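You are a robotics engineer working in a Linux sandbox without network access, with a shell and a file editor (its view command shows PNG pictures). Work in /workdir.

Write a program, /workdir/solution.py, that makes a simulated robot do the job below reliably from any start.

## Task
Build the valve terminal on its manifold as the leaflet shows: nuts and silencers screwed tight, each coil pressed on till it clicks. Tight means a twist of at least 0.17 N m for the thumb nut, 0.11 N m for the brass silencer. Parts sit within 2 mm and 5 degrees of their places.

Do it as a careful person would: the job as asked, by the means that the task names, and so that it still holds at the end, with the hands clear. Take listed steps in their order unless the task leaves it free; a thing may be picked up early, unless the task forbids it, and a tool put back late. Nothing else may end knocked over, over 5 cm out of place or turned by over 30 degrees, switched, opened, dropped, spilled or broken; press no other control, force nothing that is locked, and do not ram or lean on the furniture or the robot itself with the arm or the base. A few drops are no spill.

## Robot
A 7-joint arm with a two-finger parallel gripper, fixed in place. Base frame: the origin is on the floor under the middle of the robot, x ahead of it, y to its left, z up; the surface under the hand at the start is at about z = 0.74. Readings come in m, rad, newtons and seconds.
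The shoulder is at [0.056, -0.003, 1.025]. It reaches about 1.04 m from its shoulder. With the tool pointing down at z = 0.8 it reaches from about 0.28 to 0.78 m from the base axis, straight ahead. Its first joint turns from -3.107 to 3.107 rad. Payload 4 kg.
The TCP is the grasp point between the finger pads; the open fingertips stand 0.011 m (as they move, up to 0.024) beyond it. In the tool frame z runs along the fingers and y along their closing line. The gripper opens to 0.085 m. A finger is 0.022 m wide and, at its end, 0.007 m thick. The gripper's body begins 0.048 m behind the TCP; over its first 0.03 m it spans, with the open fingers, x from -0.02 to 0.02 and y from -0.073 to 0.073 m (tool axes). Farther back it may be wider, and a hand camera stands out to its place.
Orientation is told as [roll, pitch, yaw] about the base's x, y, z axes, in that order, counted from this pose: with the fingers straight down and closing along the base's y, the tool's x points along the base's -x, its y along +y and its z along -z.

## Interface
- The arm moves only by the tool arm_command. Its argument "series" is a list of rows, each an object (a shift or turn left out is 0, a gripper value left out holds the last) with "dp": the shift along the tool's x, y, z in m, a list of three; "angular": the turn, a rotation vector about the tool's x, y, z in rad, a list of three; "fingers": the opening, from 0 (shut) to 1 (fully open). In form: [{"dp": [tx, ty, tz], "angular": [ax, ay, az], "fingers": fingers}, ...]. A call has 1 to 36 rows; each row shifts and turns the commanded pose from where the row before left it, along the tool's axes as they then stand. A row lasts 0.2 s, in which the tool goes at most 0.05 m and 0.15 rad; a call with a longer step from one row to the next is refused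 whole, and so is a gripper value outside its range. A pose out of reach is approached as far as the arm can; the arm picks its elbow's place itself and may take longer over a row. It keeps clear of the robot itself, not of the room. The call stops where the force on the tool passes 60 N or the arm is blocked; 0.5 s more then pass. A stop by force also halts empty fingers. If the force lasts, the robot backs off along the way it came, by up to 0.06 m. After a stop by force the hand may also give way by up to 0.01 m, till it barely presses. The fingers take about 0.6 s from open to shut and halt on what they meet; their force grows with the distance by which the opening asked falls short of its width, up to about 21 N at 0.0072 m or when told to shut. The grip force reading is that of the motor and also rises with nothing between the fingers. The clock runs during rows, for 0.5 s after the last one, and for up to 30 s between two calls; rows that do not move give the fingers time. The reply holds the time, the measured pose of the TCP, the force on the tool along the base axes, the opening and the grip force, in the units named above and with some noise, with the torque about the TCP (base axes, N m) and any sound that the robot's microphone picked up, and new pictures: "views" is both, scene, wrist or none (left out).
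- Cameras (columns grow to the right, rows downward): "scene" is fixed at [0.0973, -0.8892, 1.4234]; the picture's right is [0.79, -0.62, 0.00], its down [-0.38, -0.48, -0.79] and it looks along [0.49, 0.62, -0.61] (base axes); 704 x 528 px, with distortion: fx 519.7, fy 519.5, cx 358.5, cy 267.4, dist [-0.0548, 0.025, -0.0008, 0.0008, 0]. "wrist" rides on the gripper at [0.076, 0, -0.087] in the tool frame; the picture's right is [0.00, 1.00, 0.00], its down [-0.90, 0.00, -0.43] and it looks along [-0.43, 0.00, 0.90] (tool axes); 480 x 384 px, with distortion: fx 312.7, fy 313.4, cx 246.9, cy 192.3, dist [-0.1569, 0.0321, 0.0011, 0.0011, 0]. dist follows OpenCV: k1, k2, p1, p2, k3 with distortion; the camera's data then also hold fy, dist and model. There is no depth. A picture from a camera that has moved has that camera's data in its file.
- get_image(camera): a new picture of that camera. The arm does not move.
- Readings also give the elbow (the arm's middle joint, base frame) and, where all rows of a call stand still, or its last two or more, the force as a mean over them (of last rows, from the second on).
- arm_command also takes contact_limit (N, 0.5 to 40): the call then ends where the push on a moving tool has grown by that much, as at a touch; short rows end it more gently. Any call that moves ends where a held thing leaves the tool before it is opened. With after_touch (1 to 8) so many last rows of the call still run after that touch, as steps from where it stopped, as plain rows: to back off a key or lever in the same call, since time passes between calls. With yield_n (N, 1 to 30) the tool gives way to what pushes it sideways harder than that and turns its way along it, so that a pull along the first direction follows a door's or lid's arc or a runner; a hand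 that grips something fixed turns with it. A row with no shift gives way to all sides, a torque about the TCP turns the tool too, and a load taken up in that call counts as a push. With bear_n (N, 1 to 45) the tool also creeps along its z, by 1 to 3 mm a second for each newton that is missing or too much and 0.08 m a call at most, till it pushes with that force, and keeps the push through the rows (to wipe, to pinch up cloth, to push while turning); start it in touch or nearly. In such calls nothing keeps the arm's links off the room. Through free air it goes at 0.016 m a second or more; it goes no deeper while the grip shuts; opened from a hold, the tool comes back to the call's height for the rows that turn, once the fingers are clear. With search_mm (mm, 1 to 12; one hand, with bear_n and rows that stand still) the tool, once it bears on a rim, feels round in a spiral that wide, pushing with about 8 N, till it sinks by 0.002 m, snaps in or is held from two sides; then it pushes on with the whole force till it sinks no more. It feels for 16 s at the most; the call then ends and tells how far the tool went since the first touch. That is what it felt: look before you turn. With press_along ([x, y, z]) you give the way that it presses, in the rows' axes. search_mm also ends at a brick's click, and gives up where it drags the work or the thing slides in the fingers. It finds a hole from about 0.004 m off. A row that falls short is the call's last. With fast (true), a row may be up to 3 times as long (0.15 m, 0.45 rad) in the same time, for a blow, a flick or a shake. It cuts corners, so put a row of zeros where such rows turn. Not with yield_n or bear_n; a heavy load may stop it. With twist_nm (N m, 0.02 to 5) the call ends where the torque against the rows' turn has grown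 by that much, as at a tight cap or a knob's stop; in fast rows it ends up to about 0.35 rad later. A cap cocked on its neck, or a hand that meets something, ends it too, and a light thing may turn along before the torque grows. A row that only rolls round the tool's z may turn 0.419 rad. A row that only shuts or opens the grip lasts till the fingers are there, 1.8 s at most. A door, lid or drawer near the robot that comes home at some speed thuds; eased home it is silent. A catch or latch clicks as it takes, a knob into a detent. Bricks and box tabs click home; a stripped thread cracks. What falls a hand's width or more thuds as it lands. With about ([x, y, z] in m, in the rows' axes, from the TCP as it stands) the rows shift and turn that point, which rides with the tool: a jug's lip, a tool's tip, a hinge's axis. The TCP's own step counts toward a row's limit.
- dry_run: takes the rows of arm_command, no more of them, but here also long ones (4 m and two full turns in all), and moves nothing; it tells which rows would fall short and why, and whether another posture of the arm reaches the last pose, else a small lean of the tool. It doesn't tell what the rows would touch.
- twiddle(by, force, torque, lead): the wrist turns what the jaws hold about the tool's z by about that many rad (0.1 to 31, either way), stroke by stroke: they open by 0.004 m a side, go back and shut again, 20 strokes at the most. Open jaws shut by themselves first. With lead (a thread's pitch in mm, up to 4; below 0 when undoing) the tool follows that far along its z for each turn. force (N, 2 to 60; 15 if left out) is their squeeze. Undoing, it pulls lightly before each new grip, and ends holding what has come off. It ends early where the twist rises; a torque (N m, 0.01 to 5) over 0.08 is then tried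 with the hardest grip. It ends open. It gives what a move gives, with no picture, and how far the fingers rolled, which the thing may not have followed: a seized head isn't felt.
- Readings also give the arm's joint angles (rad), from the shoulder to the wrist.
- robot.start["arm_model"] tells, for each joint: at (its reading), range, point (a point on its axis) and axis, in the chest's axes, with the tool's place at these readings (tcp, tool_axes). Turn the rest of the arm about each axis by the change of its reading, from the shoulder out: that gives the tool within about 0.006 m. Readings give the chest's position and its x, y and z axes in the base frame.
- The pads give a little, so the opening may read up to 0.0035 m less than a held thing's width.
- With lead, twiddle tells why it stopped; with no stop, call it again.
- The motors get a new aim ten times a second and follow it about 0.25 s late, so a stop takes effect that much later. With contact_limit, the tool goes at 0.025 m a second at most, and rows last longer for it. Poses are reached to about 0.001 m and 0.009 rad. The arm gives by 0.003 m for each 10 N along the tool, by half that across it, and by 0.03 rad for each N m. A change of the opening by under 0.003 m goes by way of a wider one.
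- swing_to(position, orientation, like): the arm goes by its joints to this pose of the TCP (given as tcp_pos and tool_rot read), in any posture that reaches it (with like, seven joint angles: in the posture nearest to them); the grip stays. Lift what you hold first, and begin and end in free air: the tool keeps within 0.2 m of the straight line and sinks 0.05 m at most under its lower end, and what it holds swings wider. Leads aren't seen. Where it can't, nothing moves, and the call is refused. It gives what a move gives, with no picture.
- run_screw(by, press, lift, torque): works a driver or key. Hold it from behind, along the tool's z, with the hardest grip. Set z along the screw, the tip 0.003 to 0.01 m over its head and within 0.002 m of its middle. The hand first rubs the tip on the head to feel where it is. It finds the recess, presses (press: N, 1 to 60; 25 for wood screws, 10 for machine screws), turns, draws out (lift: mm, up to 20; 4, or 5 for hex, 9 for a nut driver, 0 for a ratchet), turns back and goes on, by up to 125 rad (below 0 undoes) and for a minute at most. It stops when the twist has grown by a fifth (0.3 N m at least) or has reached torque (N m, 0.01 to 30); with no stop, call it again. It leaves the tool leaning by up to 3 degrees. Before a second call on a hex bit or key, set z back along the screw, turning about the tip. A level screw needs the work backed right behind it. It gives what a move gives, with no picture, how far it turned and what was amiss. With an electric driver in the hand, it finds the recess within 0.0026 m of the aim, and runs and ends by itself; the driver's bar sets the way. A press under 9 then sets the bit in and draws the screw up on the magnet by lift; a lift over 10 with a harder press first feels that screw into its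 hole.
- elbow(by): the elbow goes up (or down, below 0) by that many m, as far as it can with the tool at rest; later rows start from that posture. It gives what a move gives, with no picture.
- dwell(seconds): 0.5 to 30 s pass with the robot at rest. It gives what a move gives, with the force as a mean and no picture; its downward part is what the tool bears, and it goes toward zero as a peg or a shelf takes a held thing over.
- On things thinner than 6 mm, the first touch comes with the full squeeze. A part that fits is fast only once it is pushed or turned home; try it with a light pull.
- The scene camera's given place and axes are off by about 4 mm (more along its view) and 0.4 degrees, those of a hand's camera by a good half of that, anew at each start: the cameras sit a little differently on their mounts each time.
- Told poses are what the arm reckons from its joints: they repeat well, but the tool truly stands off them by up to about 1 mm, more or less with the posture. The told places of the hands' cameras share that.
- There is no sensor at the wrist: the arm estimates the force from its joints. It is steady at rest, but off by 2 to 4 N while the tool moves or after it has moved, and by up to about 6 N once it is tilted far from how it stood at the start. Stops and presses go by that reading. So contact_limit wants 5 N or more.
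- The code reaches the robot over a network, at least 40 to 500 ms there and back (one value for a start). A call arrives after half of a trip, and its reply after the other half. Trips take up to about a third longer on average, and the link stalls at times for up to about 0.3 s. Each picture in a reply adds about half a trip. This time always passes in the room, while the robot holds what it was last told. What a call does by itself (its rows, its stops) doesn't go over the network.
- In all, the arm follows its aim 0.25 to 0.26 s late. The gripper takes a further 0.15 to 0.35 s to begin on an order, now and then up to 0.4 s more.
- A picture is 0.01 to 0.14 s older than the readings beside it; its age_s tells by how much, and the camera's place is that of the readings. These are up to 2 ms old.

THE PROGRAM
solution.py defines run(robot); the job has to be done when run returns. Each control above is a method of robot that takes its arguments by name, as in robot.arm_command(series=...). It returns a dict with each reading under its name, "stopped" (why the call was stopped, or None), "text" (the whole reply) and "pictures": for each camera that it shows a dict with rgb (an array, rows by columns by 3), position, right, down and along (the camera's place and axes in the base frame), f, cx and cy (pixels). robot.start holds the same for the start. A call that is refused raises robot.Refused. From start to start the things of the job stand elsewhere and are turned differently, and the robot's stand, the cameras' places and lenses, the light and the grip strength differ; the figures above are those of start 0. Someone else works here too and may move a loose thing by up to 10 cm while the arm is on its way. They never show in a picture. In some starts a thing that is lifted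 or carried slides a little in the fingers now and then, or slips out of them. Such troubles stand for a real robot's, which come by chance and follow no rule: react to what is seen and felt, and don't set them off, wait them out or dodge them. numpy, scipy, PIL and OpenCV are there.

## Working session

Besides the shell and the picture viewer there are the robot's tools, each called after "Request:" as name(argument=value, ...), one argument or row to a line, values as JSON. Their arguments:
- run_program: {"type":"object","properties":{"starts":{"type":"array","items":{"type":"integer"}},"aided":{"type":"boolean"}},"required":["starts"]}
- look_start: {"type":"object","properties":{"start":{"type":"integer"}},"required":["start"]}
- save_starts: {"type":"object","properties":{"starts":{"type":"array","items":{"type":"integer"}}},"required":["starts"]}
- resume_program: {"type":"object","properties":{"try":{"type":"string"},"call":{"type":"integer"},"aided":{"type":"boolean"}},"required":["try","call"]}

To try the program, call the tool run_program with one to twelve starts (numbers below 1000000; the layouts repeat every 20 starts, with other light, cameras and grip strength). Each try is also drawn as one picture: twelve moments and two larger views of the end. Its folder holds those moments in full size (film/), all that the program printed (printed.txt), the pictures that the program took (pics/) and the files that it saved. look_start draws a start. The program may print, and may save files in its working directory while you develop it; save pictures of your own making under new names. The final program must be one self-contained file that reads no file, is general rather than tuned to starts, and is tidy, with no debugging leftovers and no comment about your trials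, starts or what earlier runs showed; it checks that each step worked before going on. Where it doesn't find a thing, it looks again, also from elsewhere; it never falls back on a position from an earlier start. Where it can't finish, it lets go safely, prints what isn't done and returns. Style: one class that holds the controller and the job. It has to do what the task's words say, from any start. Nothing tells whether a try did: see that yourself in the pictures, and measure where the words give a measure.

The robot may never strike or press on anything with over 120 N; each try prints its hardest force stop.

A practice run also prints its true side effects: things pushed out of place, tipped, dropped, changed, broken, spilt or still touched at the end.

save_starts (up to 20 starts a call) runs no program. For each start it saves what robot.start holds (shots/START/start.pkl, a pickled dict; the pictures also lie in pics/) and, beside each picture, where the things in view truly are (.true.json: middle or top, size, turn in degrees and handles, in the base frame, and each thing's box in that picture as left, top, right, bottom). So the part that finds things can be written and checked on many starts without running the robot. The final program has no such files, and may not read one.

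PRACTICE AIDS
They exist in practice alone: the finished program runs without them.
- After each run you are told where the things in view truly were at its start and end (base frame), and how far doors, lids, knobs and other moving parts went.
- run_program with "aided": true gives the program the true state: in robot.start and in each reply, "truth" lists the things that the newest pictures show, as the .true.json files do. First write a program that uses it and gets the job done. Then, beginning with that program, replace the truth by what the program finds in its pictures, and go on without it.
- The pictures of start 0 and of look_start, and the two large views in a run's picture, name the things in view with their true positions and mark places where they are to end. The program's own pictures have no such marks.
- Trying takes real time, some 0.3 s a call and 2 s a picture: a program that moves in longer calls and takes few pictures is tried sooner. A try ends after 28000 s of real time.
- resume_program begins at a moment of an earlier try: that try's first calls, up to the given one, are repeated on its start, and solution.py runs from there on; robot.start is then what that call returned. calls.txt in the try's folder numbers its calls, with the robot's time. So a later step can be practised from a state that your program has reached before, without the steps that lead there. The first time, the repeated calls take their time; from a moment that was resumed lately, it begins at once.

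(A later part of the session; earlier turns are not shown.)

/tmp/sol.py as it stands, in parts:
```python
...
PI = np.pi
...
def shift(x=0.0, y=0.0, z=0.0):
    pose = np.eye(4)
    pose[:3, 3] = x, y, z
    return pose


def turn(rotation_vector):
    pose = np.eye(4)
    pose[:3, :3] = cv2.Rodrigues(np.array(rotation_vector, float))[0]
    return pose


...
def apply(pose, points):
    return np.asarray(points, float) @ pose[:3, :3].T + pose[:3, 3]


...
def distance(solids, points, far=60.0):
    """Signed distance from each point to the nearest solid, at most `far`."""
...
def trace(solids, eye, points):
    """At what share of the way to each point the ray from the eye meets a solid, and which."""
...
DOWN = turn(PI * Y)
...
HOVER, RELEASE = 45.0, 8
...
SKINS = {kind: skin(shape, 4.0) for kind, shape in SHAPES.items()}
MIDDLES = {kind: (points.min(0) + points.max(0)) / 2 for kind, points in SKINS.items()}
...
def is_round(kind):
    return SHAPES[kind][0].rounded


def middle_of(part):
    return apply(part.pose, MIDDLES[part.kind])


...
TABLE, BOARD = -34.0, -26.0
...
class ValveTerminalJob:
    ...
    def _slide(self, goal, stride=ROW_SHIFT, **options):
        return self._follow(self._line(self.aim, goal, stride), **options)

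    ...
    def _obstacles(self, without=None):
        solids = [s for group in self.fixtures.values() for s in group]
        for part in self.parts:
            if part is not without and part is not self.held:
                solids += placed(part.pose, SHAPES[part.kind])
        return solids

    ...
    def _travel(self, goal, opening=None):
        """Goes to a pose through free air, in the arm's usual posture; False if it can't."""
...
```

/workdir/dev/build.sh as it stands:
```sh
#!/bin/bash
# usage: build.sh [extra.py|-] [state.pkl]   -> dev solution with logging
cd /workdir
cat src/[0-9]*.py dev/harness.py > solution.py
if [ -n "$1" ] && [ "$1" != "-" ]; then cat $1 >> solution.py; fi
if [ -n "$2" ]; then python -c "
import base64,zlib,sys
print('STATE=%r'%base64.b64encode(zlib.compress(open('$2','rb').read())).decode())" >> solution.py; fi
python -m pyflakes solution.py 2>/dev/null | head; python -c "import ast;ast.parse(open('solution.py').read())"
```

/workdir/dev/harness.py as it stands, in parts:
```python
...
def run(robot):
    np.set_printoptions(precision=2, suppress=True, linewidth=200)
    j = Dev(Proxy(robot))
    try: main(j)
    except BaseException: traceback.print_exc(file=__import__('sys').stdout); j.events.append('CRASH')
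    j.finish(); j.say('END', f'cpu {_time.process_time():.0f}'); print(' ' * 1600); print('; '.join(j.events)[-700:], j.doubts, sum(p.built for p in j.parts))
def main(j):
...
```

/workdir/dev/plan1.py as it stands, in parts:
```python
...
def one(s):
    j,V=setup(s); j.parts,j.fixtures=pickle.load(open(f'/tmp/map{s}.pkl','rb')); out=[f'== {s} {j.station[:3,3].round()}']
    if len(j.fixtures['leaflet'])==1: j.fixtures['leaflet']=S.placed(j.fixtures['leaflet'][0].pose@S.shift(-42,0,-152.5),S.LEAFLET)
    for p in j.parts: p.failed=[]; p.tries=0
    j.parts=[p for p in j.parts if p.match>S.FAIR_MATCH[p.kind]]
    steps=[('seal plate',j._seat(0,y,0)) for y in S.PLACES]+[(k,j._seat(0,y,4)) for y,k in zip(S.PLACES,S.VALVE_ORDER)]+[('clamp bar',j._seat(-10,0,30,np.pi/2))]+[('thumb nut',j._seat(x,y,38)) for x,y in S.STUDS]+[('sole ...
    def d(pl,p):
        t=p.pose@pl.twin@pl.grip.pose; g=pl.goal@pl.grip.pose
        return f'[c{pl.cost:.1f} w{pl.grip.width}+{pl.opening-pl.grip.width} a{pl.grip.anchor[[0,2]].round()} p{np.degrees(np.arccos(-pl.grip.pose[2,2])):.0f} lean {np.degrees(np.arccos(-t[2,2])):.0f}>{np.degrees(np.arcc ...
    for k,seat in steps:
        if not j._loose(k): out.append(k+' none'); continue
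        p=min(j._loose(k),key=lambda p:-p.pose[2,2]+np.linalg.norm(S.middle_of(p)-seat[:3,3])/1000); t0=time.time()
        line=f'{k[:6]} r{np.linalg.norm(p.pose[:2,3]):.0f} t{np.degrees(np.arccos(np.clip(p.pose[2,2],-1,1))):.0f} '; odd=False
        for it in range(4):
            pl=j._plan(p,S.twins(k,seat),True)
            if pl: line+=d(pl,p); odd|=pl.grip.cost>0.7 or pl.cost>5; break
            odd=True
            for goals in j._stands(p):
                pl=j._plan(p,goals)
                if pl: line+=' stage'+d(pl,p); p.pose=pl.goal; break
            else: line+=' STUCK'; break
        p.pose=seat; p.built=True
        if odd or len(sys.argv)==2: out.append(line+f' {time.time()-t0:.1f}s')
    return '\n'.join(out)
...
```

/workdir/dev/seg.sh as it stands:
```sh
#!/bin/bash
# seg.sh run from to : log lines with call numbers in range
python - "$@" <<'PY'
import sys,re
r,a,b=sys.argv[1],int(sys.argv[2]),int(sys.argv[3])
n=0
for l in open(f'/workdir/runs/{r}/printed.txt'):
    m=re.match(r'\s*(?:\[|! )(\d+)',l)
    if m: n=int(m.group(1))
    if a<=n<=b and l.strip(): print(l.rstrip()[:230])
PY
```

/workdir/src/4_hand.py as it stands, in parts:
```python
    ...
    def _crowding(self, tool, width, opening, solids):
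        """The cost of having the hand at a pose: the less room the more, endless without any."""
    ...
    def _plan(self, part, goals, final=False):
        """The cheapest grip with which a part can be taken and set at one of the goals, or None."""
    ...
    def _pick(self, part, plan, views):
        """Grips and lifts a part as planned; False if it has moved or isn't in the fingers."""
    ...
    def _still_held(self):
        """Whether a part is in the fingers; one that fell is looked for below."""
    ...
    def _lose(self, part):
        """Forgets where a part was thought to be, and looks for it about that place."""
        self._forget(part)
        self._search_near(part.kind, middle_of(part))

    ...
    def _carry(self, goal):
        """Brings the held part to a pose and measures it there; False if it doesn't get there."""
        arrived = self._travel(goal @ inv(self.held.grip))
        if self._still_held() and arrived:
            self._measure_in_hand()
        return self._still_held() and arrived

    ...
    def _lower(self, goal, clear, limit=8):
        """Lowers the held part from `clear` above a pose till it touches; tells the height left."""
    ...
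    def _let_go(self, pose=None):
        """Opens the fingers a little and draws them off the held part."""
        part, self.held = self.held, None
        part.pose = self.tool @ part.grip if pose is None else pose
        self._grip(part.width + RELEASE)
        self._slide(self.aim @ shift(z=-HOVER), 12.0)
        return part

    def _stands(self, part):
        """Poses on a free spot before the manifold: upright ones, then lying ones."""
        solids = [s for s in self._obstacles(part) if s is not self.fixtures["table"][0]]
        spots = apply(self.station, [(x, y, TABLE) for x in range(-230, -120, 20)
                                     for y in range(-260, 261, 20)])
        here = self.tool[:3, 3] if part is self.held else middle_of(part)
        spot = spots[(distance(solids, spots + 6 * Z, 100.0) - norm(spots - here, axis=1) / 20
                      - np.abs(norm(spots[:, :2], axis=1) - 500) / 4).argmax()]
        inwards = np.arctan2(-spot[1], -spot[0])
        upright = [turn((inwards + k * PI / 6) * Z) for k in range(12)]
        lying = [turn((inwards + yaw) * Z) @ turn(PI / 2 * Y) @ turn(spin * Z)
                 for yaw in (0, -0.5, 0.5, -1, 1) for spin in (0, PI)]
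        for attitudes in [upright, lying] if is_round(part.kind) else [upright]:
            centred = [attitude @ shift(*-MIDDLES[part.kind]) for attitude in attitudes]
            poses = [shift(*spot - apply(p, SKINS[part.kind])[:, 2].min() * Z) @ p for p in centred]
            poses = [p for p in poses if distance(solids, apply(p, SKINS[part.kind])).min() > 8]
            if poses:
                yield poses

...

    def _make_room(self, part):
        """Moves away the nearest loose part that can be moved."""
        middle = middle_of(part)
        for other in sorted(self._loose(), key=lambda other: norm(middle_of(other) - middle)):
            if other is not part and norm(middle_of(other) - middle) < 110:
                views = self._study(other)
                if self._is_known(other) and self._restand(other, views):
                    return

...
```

```bash
cd /workdir; python - <<'EOF'
H='src/4_hand.py'
s=open(H).read()
a=s.index('    def _stands(self'); b=s.index('    def _make_room')
s=s[:a]+'''    def _free_spots(self, part):
        """A few spots on the bench's front where a part can be set down, the best first."""
        solids = [s for s in self._obstacles(part) if s is not self.fixtures["table"][0]]
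        spots = apply(self.station, [(x, y, TABLE) for x in range(-230, -100, 20)
                                     for y in range(-360, 361, 20)])
        here = self.tool[:3, 3] if part is self.held else middle_of(part)
        room = distance(solids, spots + 6 * Z, 120.0)
        worth = room - norm(spots - here, axis=1) / 30 - np.abs(norm(spots[:, :2], axis=1) - 500) / 4
        chosen = []
        for k in np.argsort(-worth):
            if room[k] > 40 and all(norm(spots[k] - spot) > 110 for spot in chosen):
                chosen.append(spots[k])
        return chosen[:3] or [spots[room.argmax()]]

    @staticmethod
    def _stands(kind, spot, yaws=np.arange(12) * PI / 6, tilt=0.0):
        """Poses of a part that rests on a spot; the yaws count from facing the robot."""
        centred = turn(tilt * Y) @ shift(*-MIDDLES[kind])
        foot = spot - apply(centred, SKINS[kind])[:, 2].min() * Z
        return [shift(*foot) @ turn((np.arctan2(-spot[1], -spot[0]) + yaw) * Z) @ centred
                for yaw in yaws]

    def _plan_restand(self, part):
        """A plan that stands a part on a free spot, or lays it there so that the next one can."""
        spots = self._free_spots(part)
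        for spot in spots:
            plan = self._plan(part, self._stands(part.kind, spot))
            if plan:
                return plan
        if not is_round(part.kind):
            return None
        pose = part.pose
        for spot, yaw in product(spots, (1.1, -1.1, 1.6, -1.6, 0.7, -0.7)):
            part.pose, = self._stands(part.kind, spot, [yaw], PI / 2)
            goals = [part.pose, part.pose @ turn(PI * Z)]
            rises = self._plan(part, self._stands(part.kind, spot))
            part.pose = pose
            plan = rises and self._plan(part, goals)
            if plan:
                return plan
        return None

    def _put_down(self, goal):
        if self._carry(shift(z=25) @ goal):
            self._lower(goal, 10, 6)
            if self._still_held():
                self._let_go().failed.clear()

    def _set_aside(self):
        """Puts the held part down on a free spot: upright if its grip allows, else as it comes."""
        part, solids = self.held, self._obstacles()
        width, spots = round(part.width), self._free_spots(part)
        options = [(self._crowding(goal @ inv(part.grip), width, width + RELEASE, solids), goal)
                   for spot in spots for goal in self._stands(part.kind, spot)]
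        cost, goal = min(options, key=lambda option: option[0])
        if cost < np.inf:
            self._put_down(goal)
        if self.held:
            x, y, z = spots[0]
            self._travel(shift(x, y, z + 90) @ turn(np.arctan2(-y, -x) * Z) @ DOWN)
            self._slide(shift(z=-80) @ self.aim, 4.0, contact_limit=6)
        if self._still_held():
            self._lose(self._let_go())

    def _restand(self, part, views):
        """Moves a part to a free spot, upright or nearer to it; False if it can't be gripped."""
        plan = self._plan_restand(part)
        if plan and self._pick(part, plan, views):
            self._put_down(plan.goal)
        if self.held:
            self._set_aside()
        return plan is not None

'''+s[b:]
open(H,'w').write(s)
s=open('dev/plan1.py').read()
s=s.replace('''            for goals in j._stands(p):
                pl=j._plan(p,goals)
                if pl: line+=' stage'+d(pl,p); p.pose=pl.goal; break
            else: line+=' STUCK'; break''','''            pl=j._plan_restand(p)
            if pl: line+=' stage'+d(pl,p)+str(S.apply(np.linalg.inv(j.station),pl.goal[:3,3])[:2].round()); p.pose=pl.goal
            else: line+=' STUCK'; break''').replace("if odd or len(sys.argv)==2","if 'stage' in line and ' t0 ' not in line or 'STUCK' in line or len(sys.argv)==2")
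open('dev/plan1.py','w').write(s)
EOF
dev/build.sh; cd dev; export OMP_NUM_THREADS=1 OPENBLAS_NUM_THREADS=1; timeout 550 python plan1.py 2>&1 | cut -c1-400
```

```text
== 0 [ 560. -191.  774.]
== 1 [560. 160. 774.]
red va r781 t15  stage[c1.9 w22+18 a[-0. 14.] p30 lean 25>30 j7 -2.3>-0.1 b0.95>1.47 s0.5>0.0][-190.  180.][c0.2 w64+18 a[-0. 14.] p0 lean 0>0 j7 -1.7>1.4 b0.60>0.80 s0.0>0.0] 3.8s
soleno r522 t67  stage[c1.6 w22+18 a[-6. 14.] p15 lean 52>15 j7 2.6>-0.1 b1.34>1.06 s0.7>0.0][-190.  180.][c0.2 w22+18 a[-0. 16.] p0 lean 0>0 j7 -0.1>0.9 b0.62>0.92 s0.0>0.0] 5.6s
== 2 [560. 161. 774.]
thumb  r443 t180  stage[c13.5 w24+7 a[0. 5.] p120 lean 60>30 j7 2.8>0.5 b1.35>1.20 s0.7>0.4][-192.  189.] stage[c5.8 w24+18 a[-3. 17.] p60 lean 30>60 j7 -0.7>-2.7 b0.57>1.43 s1.2>0.8][-190.  180.][c0.5 w24+18 a[ 0. 10.] p0 lean 0>0 j7 -0.1>0.0 b0.61>1.00 s0.0>0.0] 27.8s
== 3 [560. 210. 774.]
thumb  r738 t90  stage[c3.5 w24+18 a[ 2. 12.] p90 lean 0>0 j7 1.9>1.0 b1.23>0.59 s0.0>0.0][-192.  129.] stage[c5.8 w24+18 a[-3. 17.] p60 lean 30>60 j7 -0.6>-2.7 b0.56>1.42 s1.2>0.8][-190.  120.][c0.5 w24+18 a[ 0. 10.] p0 lean 0>0 j7 -0.1>-0.1 b0.59>1.06 s0.0>0.0] 22.9s
soleno r573 t68  stage[c2.7 w22+18 a[-6. 14.] p15 lean 53>15 j7 2.7>-0.1 b1.00>1.05 s1.2>0.0][-190.  120.][c0.2 w22+18 a[-0. 16.] p0 lean 0>0 j7 -0.1>0.8 b0.61>0.94 s0.0>0.0] 11.7s
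== 6 [560. 210. 774.]
blanki r894 t8  stage[c2.7 w64+18 a[ 0. 17.] p45 lean 43>45 j7 -1.2>-2.6 b0.67>1.17 s0.9>0.7][-210.  140.][c0.2 w64+18 a[-0. 14.] p0 lean 0>0 j7 1.5>1.2 b0.59>0.87 s0.0>0.0] 3.2s
red va r794 t9  stage[c1.9 w22+18 a[-15.  14.] p15 lean 7>15 j7 0.1>-1.8 b1.22>0.52 s0.0>0.5][-230.  160.][c0.1 w64+18 a[-0. 14.] p0 lean 0>0 j7 0.4>1.3 b0.60>0.82 s0.0>0.0] 3.2s
soleno r738 t90  stage[c3.6 w22+18 a[ 2. 14.] p90 lean 15>0 j7 0.2>-2.1 b1.34>0.60 s0.3>0.0][-194.  135.] stage[c4.0 w22+18 a[ 2. 15.] p60 lean 30>60 j7 -0.7>-2.7 b0.56>1.42 s1.2>0.8][-190.  120.][c0.2 w22+18 a[-0. 16.] p0 lean 0>0 j7 -0.1>0.8 b0.61>0.94 s0.0>0.0] 18.5s
== 9 [ 404. -459.  774.]
== 10 [562. 110. 774.]
== 11 [560. 210. 774.]
blue v r863 t11  stage[c2.4 w22+18 a[-16.  14.] p30 lean 20>30 j7 -0.5>2.4 b0.96>0.85 s0.1>0.7][-190.  120.][c0.2 w64+18 a[-0. 14.] p0 lean 0>0 j7 -0.1>-1.9 b0.59>0.84 s0.0>0.0] 5.2s
thumb  r508 t90  stage[c9.5 w24+18 a[ 3. 14.] p60 lean 33>60 j7 -0.9>-2.7 b0.54>1.42 s1.6>0.8][-190.  120.][c0.5 w24+18 a[ 0. 10.] p0 lean 0>0 j7 -0.1>-0.1 b0.59>1.06 s0.0>0.0] 2.9s
soleno r540 t90  stage[c4.5 w22+18 a[ 2. 15.] p60 lean 30>60 j7 0.6>-2.7 b0.45>1.42 s1.5>0.8][-190.  120.][c0.2 w22+18 a[-0. 16.] p0 lean 0>0 j7 -0.1>0.6 b0.61>1.03 s0.0>0.0] 3.7s
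soleno r526 t90  stage[c3.5 w22+18 a[-2. 14.] p90 lean 15>0 j7 -0.7>1.0 b0.78>0.60 s0.3>0.0][-194.  135.] stage[c3.9 w22+18 a[ 1. 15.] p45 lean 45>45 j7 -0.3>-2.6 b0.80>1.18 s1.4>0.7][-190.  120.][c0.1 w22+18 a[-0. 16.] p0 lean 0>0 j7 -0.1>-0.3 b0.61>0.96 s0.0>0.0] 19.8s
soleno r488 t90  stage[c3.2 w22+18 a[-2. 14.] p90 lean 0>0 j7 0.2>1.0 b0.52>0.60 s0.0>0.0][-194.  135.] stage[c3.9 w22+18 a[ 1. 15.] p45 lean 45>45 j7 -0.3>-2.6 b0.80>1.18 s1.4>0.7][-190.  120.][c0.2 w22+18 a[-0. 16.] p0 lean 0>0 j7 -0.1>0.8 b0.61>0.94 s0.0>0.0] 18.4s
== 13 [610. 110. 774.]
== 14 [610. 161. 774.]
blanki r925 t4  stage[c2.5 w22+18 a[-16.  14.] p30 lean 31>30 j7 -2.4>0.3 b0.78>1.42 s0.3>0.2][-170.   80.][c0.2 w64+18 a[-0. 14.] p0 lean 0>0 j7 -1.1>1.3 b0.58>0.95 s0.0>0.0] 3.1s
soleno r551 t90  stage[c3.2 w22+18 a[-2. 14.] p90 lean 0>0 j7 -0.1>1.0 b0.65>0.58 s0.0>0.0][-191.  115.] stage[c4.0 w22+18 a[ 2. 15.] p60 lean 30>60 j7 -0.6>-2.7 b0.56>1.42 s1.2>0.8][-210.  140.][c0.2 w22+18 a[-0. 16.] p0 lean 0>0 j7 -0.1>0.9 b0.61>1.03 s0.0>0.0] 17.8s
== 16 [559. 111. 774.]
brass  r485 t90  stage[c6.8 w20+18 a[ 3. 29.] p60 lean 33>60 j7 -0.7>-2.7 b0.56>1.44 s1.7>0.8][-190.  220.][c0.0 w20+18 a[-0. 28.] p0 lean 0>0 j7 -0.1>-0.2 b0.64>0.84 s0.0>0.0] 2.7s
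```

```bash
cd /workdir; sed -i "s/print(' ' \* 1600)/print(' ' * 2600)/" dev/harness.py; dev/build.sh
```

```text
(no output)
```

Request:
run_program(
  starts=[1,4,5,7,8,10,11,12,13,14,15,16],
  aided=true,
)

```text
start 1: the simulator could not run this start; take another

start 4: the simulator could not run this start; take another

start 5: the program ran to its end; ended at 1582 s after 746 calls; force stops 0; side effects: none; picture: runs/019_start5/film.png
truly, at the start (base frame, m): seal plate middle [0.684, 0.317, 0.758], turned -91.0 degrees; seal plate middle [0.683, 0.274, 0.758], turned -91.0 degrees; seal plate middle [0.682, 0.231, 0.758], turned -91.0 degrees; seal plate middle [0.681, 0.188, 0.758], turned -91.0 degrees; seal plate middle [0.681, 0.146, 0.758], turned -91.0 degrees; blue valve middle [0.61, 0.474, 0.771], turned 103.0 degrees; red valve middle [0.341, 0.211, 0.763], turned 70.0 degrees; blanking block middle [0.646, 0.388, 0.757], turned 83.0 degrees; blue valve middle [0.722, 0.405, 0.763], turned -16.0 degrees; red valve middle [0.367, 0.531, 0.763], turned -119.0 degrees; clamp bar middle [0.595, -0.012, 0.762], turned 0.0 degrees; thumb nut middle [0.557, -0.059, 0.757], turned -147.0 degrees; thumb nut middle [0.42, -0.087, 0.749], turned 9.0 degrees; solenoid coil middle [0.637, -0.19, 0.753], turned -3.0 degrees; solenoid coil middle [0.42, -0.251, 0.753], turned -116.0 degrees; solenoid coil middle [0.762, -0.21, 0.753], turned 165.0 degrees
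truly, at the end (base frame, m): seal plate middle [0.56, 0.134, 0.776], turned -90.0 degrees; seal plate middle [0.56, 0.248, 0.776], turned -90.0 degrees; seal plate middle [0.56, 0.21, 0.776], turned -90.0 degrees; seal plate middle [0.56, 0.172, 0.776], turned -90.0 degrees; blue valve middle [0.56, 0.286, 0.801], turned -90.0 degrees; red valve middle [0.56, 0.248, 0.801], turned -90.0 degrees; blanking block middle [0.56, 0.21, 0.791], turned 90.0 degrees; blue valve middle [0.56, 0.172, 0.801], turned -90.0 degrees; red valve middle [0.56, 0.134, 0.801], turned -90.0 degrees; clamp bar middle [0.549, 0.21, 0.808], turned 90.0 degrees; thumb nut middle [0.55, 0.1, 0.821], turned -178.0 degrees; thumb nut middle [0.55, 0.32, 0.82], turned 133.0 degrees; solenoid coil middle [0.579, 0.248, 0.817], turned -41.0 degrees; solenoid coil middle [0.579, 0.172, 0.818], turned -83.0 degrees; solenoid coil middle [0.579, 0.134, 0.818], turned 124.0 degrees; solenoid coil middle [0.579, 0.286, 0.817], turned -168.0 degrees
                                                                                                                                                                                                                                                                                                                                                                                                                                                                                                                                                                                                                                                                                                                                                                                                                                                                                                                                                                                                                                                                                                                                                                                                                                                                                                                                                                                                                     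                                                                                                                                                                                                                                                                                                                                                                                                                                                                                                                                                                                                                                                                                                                                                                                                                                                                                                                                                                                                                                                     
547 NOCLICK; 629 NEAR brass silencer []; 629 SEARCH brass silencer; 744 HOME [-0.4  1.  -1.2  1.5  0.9  1.3  0.2]  [] 19

start 7: the simulator could not run this start; take another

start 8: the program ran to its end; ended at 1528 s after 746 calls; force stops 0; side effects: none; picture: runs/019_start8/film.png
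truly, at the start (base frame, m): seal plate middle [0.692, 0.289, 0.758], turned -94.0 degrees; seal plate middle [0.689, 0.246, 0.758], turned -94.0 degrees; seal plate middle [0.686, 0.203, 0.758], turned -94.0 degrees; seal plate middle [0.683, 0.16, 0.758], turned -94.0 degrees; seal plate middle [0.68, 0.117, 0.758], turned -94.0 degrees; blue valve middle [0.468, 0.561, 0.771], turned -35.0 degrees; red valve middle [0.662, 0.39, 0.763], turned 88.0 degrees; blanking block middle [0.379, 0.327, 0.753], turned 15.0 degrees; blue valve middle [0.548, 0.518, 0.771], turned 19.0 degrees; red valve middle [0.761, 0.538, 0.763], turned -102.0 degrees; clamp bar middle [0.595, -0.012, 0.762], turned 0.0 degrees; thumb nut middle [0.704, 0.049, 0.749], turned -67.0 degrees; thumb nut middle [0.384, 0.176, 0.749], turned -49.0 degrees; solenoid coil middle [0.774, -0.124, 0.753], turned 55.0 degrees; solenoid coil middle [0.486, -0.139, 0.761], turned 19.0 degrees; solenoid coil middle [0.809, -0.062, 0.753], turned 40.0 degrees
truly, at the end (base frame, m): seal plate middle [0.56, 0.286, 0.776], turned 90.0 degrees; seal plate middle [0.56, 0.248, 0.776], turned 90.0 degrees; seal plate middle [0.56, 0.211, 0.776], turned -90.0 degrees; seal plate middle [0.56, 0.173, 0.776], turned -90.0 degrees; seal plate middle [0.56, 0.134, 0.776], turned -90.0 degrees; blue valve middle [0.56, 0.172, 0.801], turned -90.0 degrees; red valve middle [0.56, 0.248, 0.801], turned -90.0 degrees; blanking block middle [0.56, 0.211, 0.791], turned 90.0 degrees; blue valve middle [0.56, 0.286, 0.801], turned -90.0 degrees; red valve middle [0.56, 0.135, 0.801], turned -90.0 degrees; clamp bar middle [0.55, 0.21, 0.808], turned 90.0 degrees; thumb nut middle [0.55, 0.1, 0.82], turned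 26.0 degrees; thumb nut middle [0.55, 0.32, 0.821], turned 19.0 degrees; solenoid coil middle [0.579, 0.172, 0.817], turned -56.0 degrees; solenoid coil middle [0.579, 0.286, 0.818], turned 35.0 degrees; solenoid coil middle [0.579, 0.135, 0.817], turned -134.0 degrees
                                                                                                                                                                                                                                                                                                                                                                                                                                                                                                                                                                                                                                                                                                                                                                                                                                                                                                                                                                                                                                                                                                                                                                                                                                                                                                                                                                                                                                                                                                                                                                                                                                                                                                                                                                                                                                                                                                                                                                                                                                                                                                                                                                                                                 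                                                                                                                                                                                                                                               
353 NOPICK thumb nut; 626 NOTFAST brass silencer; 630 NOTFAST brass silencer; 744 HOME [-0.5  1.1 -1.3  1.5  1.   1.4  0.2]  [] 19

start 10: the program ran to its end; ended at 1766 s after 771 calls; force stops 0; side effects: none; picture: runs/019_start10/film.png
truly, at the start (base frame, m): seal plate middle [0.683, 0.196, 0.758], turned -90.0 degrees; seal plate middle [0.683, 0.153, 0.758], turned -90.0 degrees; seal plate middle [0.683, 0.11, 0.758], turned -90.0 degrees; seal plate middle [0.683, 0.067, 0.758], turned -90.0 degrees; seal plate middle [0.683, 0.024, 0.758], turned -90.0 degrees; blue valve middle [0.534, 0.494, 0.769], turned -144.0 degrees; red valve middle [0.695, 0.272, 0.763], turned 157.0 degrees; blanking block middle [0.573, 0.342, 0.761], turned -7.0 degrees; blue valve middle [0.431, 0.053, 0.763], turned -56.0 degrees; red valve middle [0.496, 0.306, 0.771], turned -128.0 degrees; clamp bar middle [0.595, -0.112, 0.762], turned 0.0 degrees; thumb nut middle [0.701, -0.065, 0.749], turned -82.0 degrees; thumb nut middle [0.445, -0.322, 0.749], turned -28.0 degrees; solenoid coil middle [0.506, 0.084, 0.761], turned 178.0 degrees; solenoid coil middle [0.776, -0.23, 0.753], turned 160.0 degrees; solenoid coil middle [0.362, 0.042, 0.753], turned -55.0 degrees
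truly, at the end (base frame, m): seal plate middle [0.56, 0.186, 0.776], turned -90.0 degrees; seal plate middle [0.56, 0.148, 0.776], turned -90.0 degrees; seal plate middle [0.56, 0.11, 0.776], turned -90.0 degrees; seal plate middle [0.56, 0.072, 0.776], turned -90.0 degrees; seal plate middle [0.56, 0.034, 0.776], turned -90.0 degrees; blue valve middle [0.56, 0.072, 0.801], turned -89.0 degrees; red valve middle [0.56, 0.035, 0.801], turned -90.0 degrees; blanking block middle [0.56, 0.11, 0.791], turned 90.0 degrees; blue valve middle [0.56, 0.186, 0.801], turned -90.0 degrees; red valve middle [0.56, 0.148, 0.801], turned -90.0 degrees; clamp bar middle [0.55, 0.111, 0.808], turned 90.0 degrees; thumb nut middle [0.55, 0.22, 0.82], turned -96.0 degrees; thumb nut middle [0.55, 0.0, 0.821], turned -111.0 degrees; solenoid coil middle [0.579, 0.187, 0.817], turned 174.0 degrees; solenoid coil middle [0.579, 0.035, 0.818], turned 150.0 degrees; solenoid coil middle [0.579, 0.148, 0.817], turned -2.0 degrees
                                                                                                                                                                                                                                                                                                                                                                                                                                                                                                                                                                                                                                                                                                                                                                                                                                                                                                                                                                                                                                                                                                                                                                                                                                                                                                                                                                                                                           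                                                                                                                                                                                                                                                                                                                                                                                                                                                                                                                                                                                                                                                                                                                                                                                                                          
294 HIGH thumb nut 2.8; 299 NOTFAST thumb nut; 303 NOTFAST thumb nut; 315 NOTFAST thumb nut; 319 NOTFAST thumb nut; 331 NOTFAST thumb nut; 335 NOTFAST thumb nut; 337 ASIDE thumb nut; 417 NOTFAST thumb nut; 421 NOTFAST thumb nut; 429 HIGH thumb nut 3.0; 723 NOTFAST brass silencer; 769 HOME [-0.6  1.  -1.1  1.5  0.9  1.3  0.3]  [] 19

start 11: the simulator could not run this start; take another

start 12: the simulator could not run this start; take another

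start 13: the simulator could not run this start; take another

start 14: the simulator could not run this start; take another

start 15: the simulator could not run this start; take another

start 16: the program ran to its end; ended at 1596 s after 728 calls; force stops 0; side effects: none; picture: runs/019_start16/film.png
truly, at the start (base frame, m): seal plate middle [0.679, 0.171, 0.758], turned -90.0 degrees; seal plate middle [0.679, 0.128, 0.758], turned -90.0 degrees; seal plate middle [0.679, 0.085, 0.758], turned -90.0 degrees; seal plate middle [0.679, 0.042, 0.758], turned -90.0 degrees; seal plate middle [0.679, -0.001, 0.758], turned -90.0 degrees; blue valve middle [0.526, 0.479, 0.771], turned -93.0 degrees; red valve middle [0.375, 0.088, 0.763], turned 16.0 degrees; blanking block middle [0.524, 0.419, 0.761], turned 168.0 degrees; blue valve middle [0.696, 0.288, 0.763], turned 115.0 degrees; red valve middle [0.46, 0.378, 0.771], turned -172.0 degrees; clamp bar middle [0.595, -0.112, 0.762], turned 0.0 degrees; thumb nut middle [0.764, -0.191, 0.749], turned -17.0 degrees; thumb nut middle [0.387, -0.258, 0.749], turned -46.0 degrees; solenoid coil middle [0.849, -0.16, 0.753], turned 40.0 degrees; solenoid coil middle [0.41, -0.187, 0.753], turned -41.0 degrees; solenoid coil middle [0.69, -0.064, 0.753], turned -173.0 degrees
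truly, at the end (base frame, m): seal plate middle [0.56, 0.186, 0.776], turned -90.0 degrees; seal plate middle [0.56, 0.148, 0.776], turned -90.0 degrees; seal plate middle [0.56, 0.11, 0.776], turned -91.0 degrees; seal plate middle [0.56, 0.072, 0.776], turned -90.0 degrees; seal plate middle [0.56, 0.035, 0.776], turned -90.0 degrees; blue valve middle [0.56, 0.072, 0.801], turned -90.0 degrees; red valve middle [0.56, 0.148, 0.801], turned -90.0 degrees; blanking block middle [0.56, 0.11, 0.791], turned -90.0 degrees; blue valve middle [0.56, 0.186, 0.801], turned -90.0 degrees; red valve middle [0.56, 0.034, 0.801], turned -90.0 degrees; clamp bar middle [0.551, 0.11, 0.808], turned 90.0 degrees; thumb nut middle [0.55, 0.22, 0.821], turned -135.0 degrees; thumb nut middle [0.55, 0.0, 0.82], turned -117.0 degrees; solenoid coil middle [0.579, 0.034, 0.817], turned -116.0 degrees; solenoid coil middle [0.579, 0.072, 0.817], turned 50.0 degrees; solenoid coil middle [0.579, 0.186, 0.818], turned -166.0 degrees
                                                                                                                                                                                                                                                                                                                                                                                                                                                                                                                                                                                                                                                                                                                                                                                                                                                                                                                                                                                                                                                                                                                                                                                                                                                                                                                                                                                                                       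                                                                                                                                                                                                                                                                                                                                                                                                                                                                                                                                                                                                                                                                                                                                                                                                                                                                                                                                                                                                        
475 NOCLICK; 557 NOCLICK; 579 HIGH brass silencer 2.5; 584 NOTFAST brass silencer; 588 NOTFAST brass silencer; 726 HOME [-0.6  1.  -1.2  1.5  0.9  1.3  0.3]  [] 19
```

```bash
cd /workdir; ls -d runs/019*; for d in runs/019*; do echo $d $(ls $d | wc -l); done; df -h /workdir | tail -1; du -sh runs; free -m
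```

```text
runs/019_start1
runs/019_start10
runs/019_start11
runs/019_start12
runs/019_start13
runs/019_start14
runs/019_start15
runs/019_start16
runs/019_start4
runs/019_start5
runs/019_start7
runs/019_start8
runs/019_start1 4
runs/019_start10 35
runs/019_start11 4
runs/019_start12 4
runs/019_start13 4
runs/019_start14 4
runs/019_start15 4
runs/019_start16 35
runs/019_start4 4
runs/019_start5 35
runs/019_start7 4
runs/019_start8 35
/dev/vda        252G  2.5G   79G   3% /
860M	runs
               total        used        free      shared  buff/cache   available
Mem:            3987         386        3621          13         206        3600
Swap:              0           0           0
```

```bash
cd /workdir; dev/seg.sh 019_start10 285 340; sed -n '/^290 /,/^306 /p' runs/019_start10/trace.txt | cut -c1-220;  dev/seg.sh 019_start10 405 440
```

```text
[286 522]   shut w23.3 g23.2 tip747.0 (0.3, False) [3.0, 1.1, 0.0]
[287 525] pick True w23.3 [ 0.   0.  -0.1]
[290 531]   hand 0.86 [ 0.8  0.1 -0. ] true[-0.5  1.1  0.3] t1
[294 538]   lower 2.8 xy [0.  0.2] [1.7, -1.5, 3.4] True
[294 538] HIGH thumb nut 2.8
     ! 296 arm_command ['the tool went since the first touch: [-0.001, -0.0016, -0.0046]']
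[299 565] NOTFAST thumb nut
[303 579] NOTFAST thumb nut
[304 584]   thread False False
[308 593]   hand 0.77 [-3.1 -0.2 -0. ] true[2.3 1.4 3.9] t0
[311 599]   lower -0.2 xy [-0.1  0.3] [0.9, 0.2, 2.0] True
[315 608] NOTFAST thumb nut
[319 623] NOTFAST thumb nut
[320 629]   thread False False
[324 638]   hand 0.85 [ 1.1 -1.8 -0.1] true[0.  1.  1.3] t1
[327 644]   lower 1.7 xy [ 0.3 -0.1] [0.0, -1.0, 4.4] True
[331 652] NOTFAST thumb nut
[335 667] NOTFAST thumb nut
[336 673]   thread False False
[337 675] ASIDE thumb nut
[405 850]   hover True true[-1.6 -0.6 -0.1] t0
[408 858]   shut w24.1 g22.8 tip746.3 (1.2, False) [1.7, -1.4, 0.1]
[409 859] pick True w24.1 [ 0.4  0.  -0.8]
[412 864]   hand 0.90 [-0.2  0.1  0. ] true[-1.7  0.2 -0.3] t0
[414 868]   lower 0.4 xy [-0.2 -0.1] [0.5, -1.2, 7.2] False
[417 876] NOTFAST thumb nut
[421 890] NOTFAST thumb nut
[422 896]   thread False False
[427 906]   hand 0.87 [ 0.   0.1 -0. ] true[-1.5  0.5  0.1] t0
[429 911]   lower 3.0 xy [ 0.4 -0. ] [0.6, 0.1, 0.8] True
[429 911] HIGH thumb nut 3.0
     ! 431 arm_command ['the tool went since the first touch: [-0.0011, -0.0002, 0.0001]', 'stopped in row 3: it sank and bears again, or is held from two sides; the commanded pose i']
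[435 928]   thread True 5.5
```

```bash
cd /workdir; ls -la runs/019_start1 runs/019_start1/* | head -30; for s in 1 4 7 11 12 13 14 15; do echo $s $(ls runs/019_start$s/pics | wc -l) $(wc -l < runs/019_start$s/printed.txt 2>/dev/null); done;  head -c 600 runs/019_start10/trace.txt; wc -l runs/019_start10/trace.txt
```

```text
-rw-r--r-- 1 agent agent     0 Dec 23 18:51 runs/019_start1/printed.txt
-rw-r--r-- 1 agent agent 93720 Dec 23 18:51 runs/019_start1/solution.py
-rw-r--r-- 1 agent agent  4285 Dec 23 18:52 runs/019_start1/trace.txt

runs/019_start1:
total 116
drwxr-xr-x  4 agent agent  4096 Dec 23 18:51 .
drwxr-xr-x 48 agent agent  4096 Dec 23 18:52 ..
drwxr-xr-x  2 agent agent  4096 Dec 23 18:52 .link
drwxr-xr-x  2 agent agent  4096 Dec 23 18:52 pics
-rw-r--r--  1 agent agent     0 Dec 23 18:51 printed.txt
-rw-r--r--  1 agent agent 93720 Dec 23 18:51 solution.py
-rw-r--r--  1 agent agent  4285 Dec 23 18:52 trace.txt

runs/019_start1/pics:
total 4120
drwxr-xr-x 2 agent agent   4096 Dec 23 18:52 .
drwxr-xr-x 4 agent agent   4096 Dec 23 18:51 ..
-rw-r--r-- 1 agent agent    276 Jan  1  1970 000_scene.json
-rw-r--r-- 1 agent agent 495637 Jan  1  1970 000_scene.png
-rw-r--r-- 1 agent agent    274 Jan  1  1970 000_wrist.json
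-rw-r--r-- 1 agent agent 226494 Jan  1  1970 000_wrist.png
-rw-r--r-- 1 agent agent    275 Jan  1  1970 003_wrist.json
-rw-r--r-- 1 agent agent 250140 Jan  1  1970 003_wrist.png
-rw-r--r-- 1 agent agent    277 Jan  1  1970 007_wrist.json
-rw-r--r-- 1 agent agent 243596 Jan  1  1970 007_wrist.png
-rw-r--r-- 1 agent agent    278 Jan  1  1970 011_wrist.json
-rw-r--r-- 1 agent agent 232989 Jan  1  1970 011_wrist.png
-rw-r--r-- 1 agent agent    280 Jan  1  1970 014_wrist.json
-rw-r--r-- 1 agent agent 244372 Jan  1  1970 014_wrist.png
1 34 0
4 34 0
7 34 0
11 34 0
12 34 0
13 34 0
14 34 0
15 34 0
1 arm_command 10  t2.8 [ 556.3  115.4 1005.4] r [ 0.    0.   -1.43] F [1.6, 0.2, 1.0] w85.1 j [-0.26  0.68 -0.93  1.29  0.53  1.43  1.08] 
2 elbow 0 {'by': 0.3} t5.3 [ 556.   115.5 1005.8] r [ 0.    0.   -1.42] F [2.1, 0.0, 0.0] w85.1 j [ 0.14  0.51 -0.15  1.31  0.07  1.32  1.43] 
3 dwell 0 {'seconds': 0.5} t6.6 [ 556.   115.4 1005.5] r [ 0.    0.   -1.43] F [2.8, -0.1, 0.3] w85.1 j [ 0.13  0.51 -0.15  1.31  0.07  1.32  1.43] 
5 arm_command 4  t8.8 [562.1  98.2 877.1] r [-0.   -0.   -1.42] F [1.0, -0.7, 1.5] w85.1 j [ 0.1   0.65 -0.14  1.52  0.1   0.99  1.44] 
6 dwell 0 {'seconds': 0.5} t10.1 667 runs/019_start10/trace.txt
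```

```bash
cd /workdir; dmesg 2>/dev/null | grep -i -E "oom|killed" | tail -3; cat > dev/tr.sh <<'EOF'
#!/bin/bash
awk -v a=$2 -v b=$3 '$1>=a && $1<=b' /workdir/runs/$1/trace.txt | cut -c1-210 | sed 's/arm_command/ac/; s/ j \[.*\]//'
EOF
chmod +x dev/tr.sh; dev/tr.sh 019_start10 288 336; dev/tr.sh 019_start10 411 436
```

```text
288 ac 17  t529.5 [551.8   1.2 867.1] r [0.   0.   3.13] F [1.2, -0.4, 1.5] w23.3 
289 dwell 0 {'seconds': 0.5} t531.0 [551.7   1.  867. ] r [0.   0.   3.13] F [0.7, -0.2, 1.6] w23.3 
291 ac 3  t533.5 [551.    0.1 855.4] r [ 0.    0.   -3.14] F [1.8, 1.0, 2.1] w23.3 
292 ac 1  t534.7 [551.1  -0.  855.5] r [ 0.    0.   -3.14] F [1.1, 1.4, 2.5] w23.3 
293 ac 1  t535.9 [550.4   0.3 855.2] r [ 0.   -0.   -3.14] F [2.5, 0.9, 0.9] w23.3 
294 ac 4 {'contact_limit': 8} t538.0 [550.7   0.5 851.8] r [ 0.    0.   -3.14] F [1.7, -1.5, 3.4] w23.3 STOP
295 dwell 0 {'seconds': 1.0} t540.0 [550.8   0.5 851.9] r [ 0.    0.   -3.14] F [1.8, -1.7, 2.9] w23.3 
296 ac 3 {'bear_n': 9, 'search_mm': 3, 'press_along': [1.2262114755668629e-16, -0.002999995500002025, 0.999995500003375]} t557.6 [549.7  -0.9 847.4] r [-0.    0.01  3.12] F [2.3, 2.5, 8.4] w23.3 j [ 0.
297 ac 7  t561.4 [551.5  -0.3 846.8] r [ 0.   -0.01  0.36] F [5.4, -0.5, 9.5] w23.3 
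298 ac 4  t563.2 [551.6  -0.3 846.8] r [ 0.   -0.01  0.36] F [2.9, -0.4, 4.3] w23.3 
299 ac 3  t564.9 [551.6  -0.3 846.7] r [ 0.   -0.01  0.36] F [2.6, 0.8, 8.3] w23.3 
300 ac 14  t570.2 [550.9  -0.3 845.5] r [ 0.   -0.01 -0.33] F [2.4, 0.7, 5.9] w23.3 
301 ac 14  t575.7 [551.4  -0.6 845. ] r [ 0.   -0.01  0.36] F [1.3, 0.3, 7.5] w23.3 
302 ac 2  t577.1 [551.4  -0.6 845. ] r [ 0.   -0.01  0.36] F [1.8, 0.5, 6.2] w23.3 
303 ac 3  t578.7 [551.4  -0.6 845. ] r [ 0.   -0.01  0.36] F [0.7, 1.0, 10.1] w23.3 
304 ac 14  t584.2 [550.7  -0.6 844.3] r [ 0.   -0.   -0.33] F [1.5, -0.3, 10.6] w23.3 
305 ac 4  t586.0 [550.7  -0.8 860.1] r [ 0.   -0.   -0.33] F [1.0, -0.3, 1.7] w23.3 
306 ac 20  t591.1 [551.   -0.5 865.3] r [0.   0.   3.14] F [0.4, 0.2, 2.0] w23.3 
307 dwell 0 {'seconds': 0.5} t593.1 [550.9  -0.5 865.2] r [ 0.    0.   -3.14] F [0.1, -0.1, 1.6] w23.3 
309 ac 3  t595.6 [553.3   0.1 854.9] r [ 0.    0.   -3.14] F [0.9, 0.5, 0.4] w23.3 
310 ac 1  t596.8 [553.5  -0.  855.3] r [ 0.    0.   -3.14] F [1.0, 0.6, 0.0] w23.3 
311 ac 4 {'contact_limit': 8} t599.0 [553.6   0.3 848.6] r [0.   0.   3.14] F [0.9, 0.2, 2.0] w23.3 STOP
312 dwell 0 {'seconds': 1.0} t601.0 [553.7   0.2 848.6] r [0.   0.   3.14] F [1.1, 0.5, 1.5] w23.3 
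313 ac 7  t604.1 [553.8  -0.2 849.1] r [-0.   -0.    0.34] F [1.2, 0.2, 4.3] w23.3 
314 ac 4  t606.0 [554.4  -0.6 851.4] r [-0.   -0.    0.35] F [1.6, -0.2, 1.1] w23.3 
315 ac 3  t607.6 [553.6  -0.2 849.1] r [-0.   -0.    0.35] F [3.4, 0.6, -0.1] w23.3 
316 ac 14  t613.8 [552.5  -0.5 848.9] r [ 0.   -0.   -0.34] F [1.5, 0.4, 2.3] w23.3 
317 ac 14  t619.2 [552.7  -0.3 848.5] r [-0.01 -0.    0.35] F [0.3, -0.3, 4.6] w23.3 
318 ac 3  t621.6 [552.1  -0.5 850.9] r [-0.   -0.    0.34] F [-0.2, 0.4, 0.9] w23.3 
319 ac 3  t623.2 [552.4  -0.6 848.1] r [-0.    0.    0.34] F [0.8, 1.1, 1.3] w23.3 
320 ac 14  t629.4 [553.1  -1.2 848.3] r [ 0.   -0.   -0.34] F [0.6, -0.4, 2.0] w23.7 
321 ac 4  t631.2 [552.5  -1.  866.2] r [ 0.   -0.   -0.34] F [1.0, 0.7, 3.9] w23.7 
322 ac 20  t636.5 [554.2   0.9 866.1] r [ 0.   -0.   -3.14] F [-0.2, 2.0, 3.8] w23.7 
323 dwell 0 {'seconds': 0.5} t638.1 [554.1   0.8 866. ] r [-0.    0.   -3.14] F [-0.2, 0.5, 1.6] w23.7 
325 ac 3  t640.5 [553.1   1.  852.8] r [ 0.    0.   -3.14] F [0.6, -0.2, 0.6] w23.7 
326 ac 1  t641.7 [552.5  -0.1 853.3] r [-0.    0.   -3.14] F [0.3, -0.1, 0.7] w23.7 
327 ac 4 {'contact_limit': 8} t643.6 [552.8   0.  848.7] r [0.   0.   3.14] F [0.0, -1.0, 4.4] w23.7 STOP
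328 dwell 0 {'seconds': 1.0} t645.7 [552.9   0.  848.7] r [0.   0.   3.14] F [0.6, -0.5, 4.3] w23.7 
329 ac 7  t648.9 [553.2   0.7 849.3] r [-0.01 -0.01  0.35] F [1.0, -0.3, 2.4] w23.7 
330 ac 4  t650.8 [552.7   0.8 851.3] r [-0.01 -0.01  0.35] F [0.0, -0.8, 1.6] w23.7 
331 ac 3  t652.5 [553.4   0.4 849.4] r [-0.01 -0.01  0.35] F [1.0, -0.9, 5.1] w23.7 
332 ac 14  t658.1 [553.9   0.  848.8] r [ 0.   -0.   -0.34] F [0.2, 0.9, 0.1] w23.7 
333 ac 14  t664.0 [551.6  -0.4 847. ] r [-0.   -0.    0.34] F [-3.0, -2.0, 0.4] w23.7 
334 ac 3  t665.7 [552.2   1.1 849.4] r [-0.   -0.01  0.35] F [0.1, -1.0, -0.5] w23.7 
335 ac 3  t667.3 [551.4  -0.1 846.6] r [-0.   -0.    0.35] F [-0.2, -1.8, -0.4] w23.7 
336 ac 14  t672.9 [549.6  -0.2 846.6] r [ 0.    0.   -0.33] F [-6.4, 0.5, 2.8] w23.3 
411 dwell 0 {'seconds': 0.5} t864.2 [551.7 219.6 864.9] r [-0.   -0.   -2.62] F [-0.6, 0.0, -0.3] w23.7 
413 ac 3  t866.7 [551.9 220.  854.4] r [-0.   -0.   -2.62] F [1.0, 1.1, 3.1] w23.7 
414 ac 4 {'contact_limit': 8} t868.5 [551.8 219.9 848.8] r [-0.   -0.   -2.62] F [0.5, -1.2, 7.2] w23.7 
415 ac 8  t871.9 [551.1 219.7 848.1] r [0.   0.   0.76] F [-3.4, -2.7, 9.8] w23.3 
416 ac 6  t874.1 [551.1 219.8 848.1] r [0.   0.   0.76] F [2.1, -2.1, -1.2] w23.3 
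417 ac 2  t875.6 [551.1 219.8 848.1] r [-0.    0.    0.76] F [0.0, -2.1, 1.4] w23.3 
418 ac 14  t881.0 [551.1 219.8 848. ] r [0.   0.   0.08] F [1.5, -0.5, -0.1] w23.3 
419 ac 14  t886.5 [551.1 219.8 847.7] r [0.   0.   0.76] F [1.0, -4.5, 3.1] w23.3 
420 ac 4  t888.3 [551.1 219.8 847.8] r [0.   0.   0.75] F [2.7, -4.0, -1.9] w23.3 
421 ac 3  t890.1 [551.1 219.9 847.8] r [0.   0.   0.75] F [0.9, -3.6, 2.4] w23.3 
422 ac 14  t895.6 [551.  220.2 848.8] r [0.   0.   0.08] F [0.1, -2.1, 1.5] w23.3 
423 ac 3  t897.2 [550.2 220.4 866. ] r [0.   0.   0.08] F [2.3, -0.2, -1.6] w23.3 
424 ac 19  t902.1 [552.9 220.5 866.1] r [ 0.    0.   -2.62] F [0.3, -1.0, 3.0] w23.3 
425 elbow 0 {'by': 0.3} t904.4 [552.4 220.4 865.8] r [ 0.    0.   -2.62] F [0.9, -1.1, 1.7] w23.3 
426 dwell 0 {'seconds': 0.5} t905.9 [552.4 220.3 865.6] r [ 0.    0.   -2.62] F [1.1, -1.2, 1.0] w23.3 
428 ac 3  t908.3 [551.8 219.7 854.3] r [ 0.    0.   -2.62] F [2.9, -1.0, 2.0] w23.3 
429 ac 4 {'contact_limit': 8} t910.9 [552.2 219.9 851.4] r [ 0.    0.   -2.62] F [0.6, 0.1, 0.8] w23.3 STOP
430 dwell 0 {'seconds': 1.0} t912.9 [552.1 219.8 850.9] r [ 0.    0.   -2.62] F [0.4, 0.6, 0.0] w23.3 
431 ac 3 {'bear_n': 9, 'search_mm': 3, 'press_along': [-0.0029999955000019024, -0.0029999820000323994, 0.9999910000269996]} t919.7 [550.8 219.6 848.5] r [ 0.01  0.02 -2.62] F [3.0, 0.3, 2.2] w23.3 j [ 
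432 dwell 0 {'seconds': 1.0} t921.8 [550.8 219.6 848.5] r [ 0.01  0.02 -2.62] F [2.9, 0.2, 1.5] w23.3 
433 ac 8  t925.2 [550.6 219.4 848.4] r [-0.01 -0.02  0.77] F [1.5, -2.8, 2.6] w23.3 
434 ac 3  t926.8 [550.6 219.4 848.4] r [-0.01 -0.02  0.78] F [2.4, -0.4, -2.7] w23.3 
435 ac 2  t928.2 [550.6 219.4 848.4] r [-0.01 -0.02  0.78] F [1.0, -0.4, -1.7] w23.3 
436 ac 1  t930.1 [550.6 219.6 849.6] r [-0.01 -0.02  0.78] F [0.3, 0.4, 1.3] w30.3 
```

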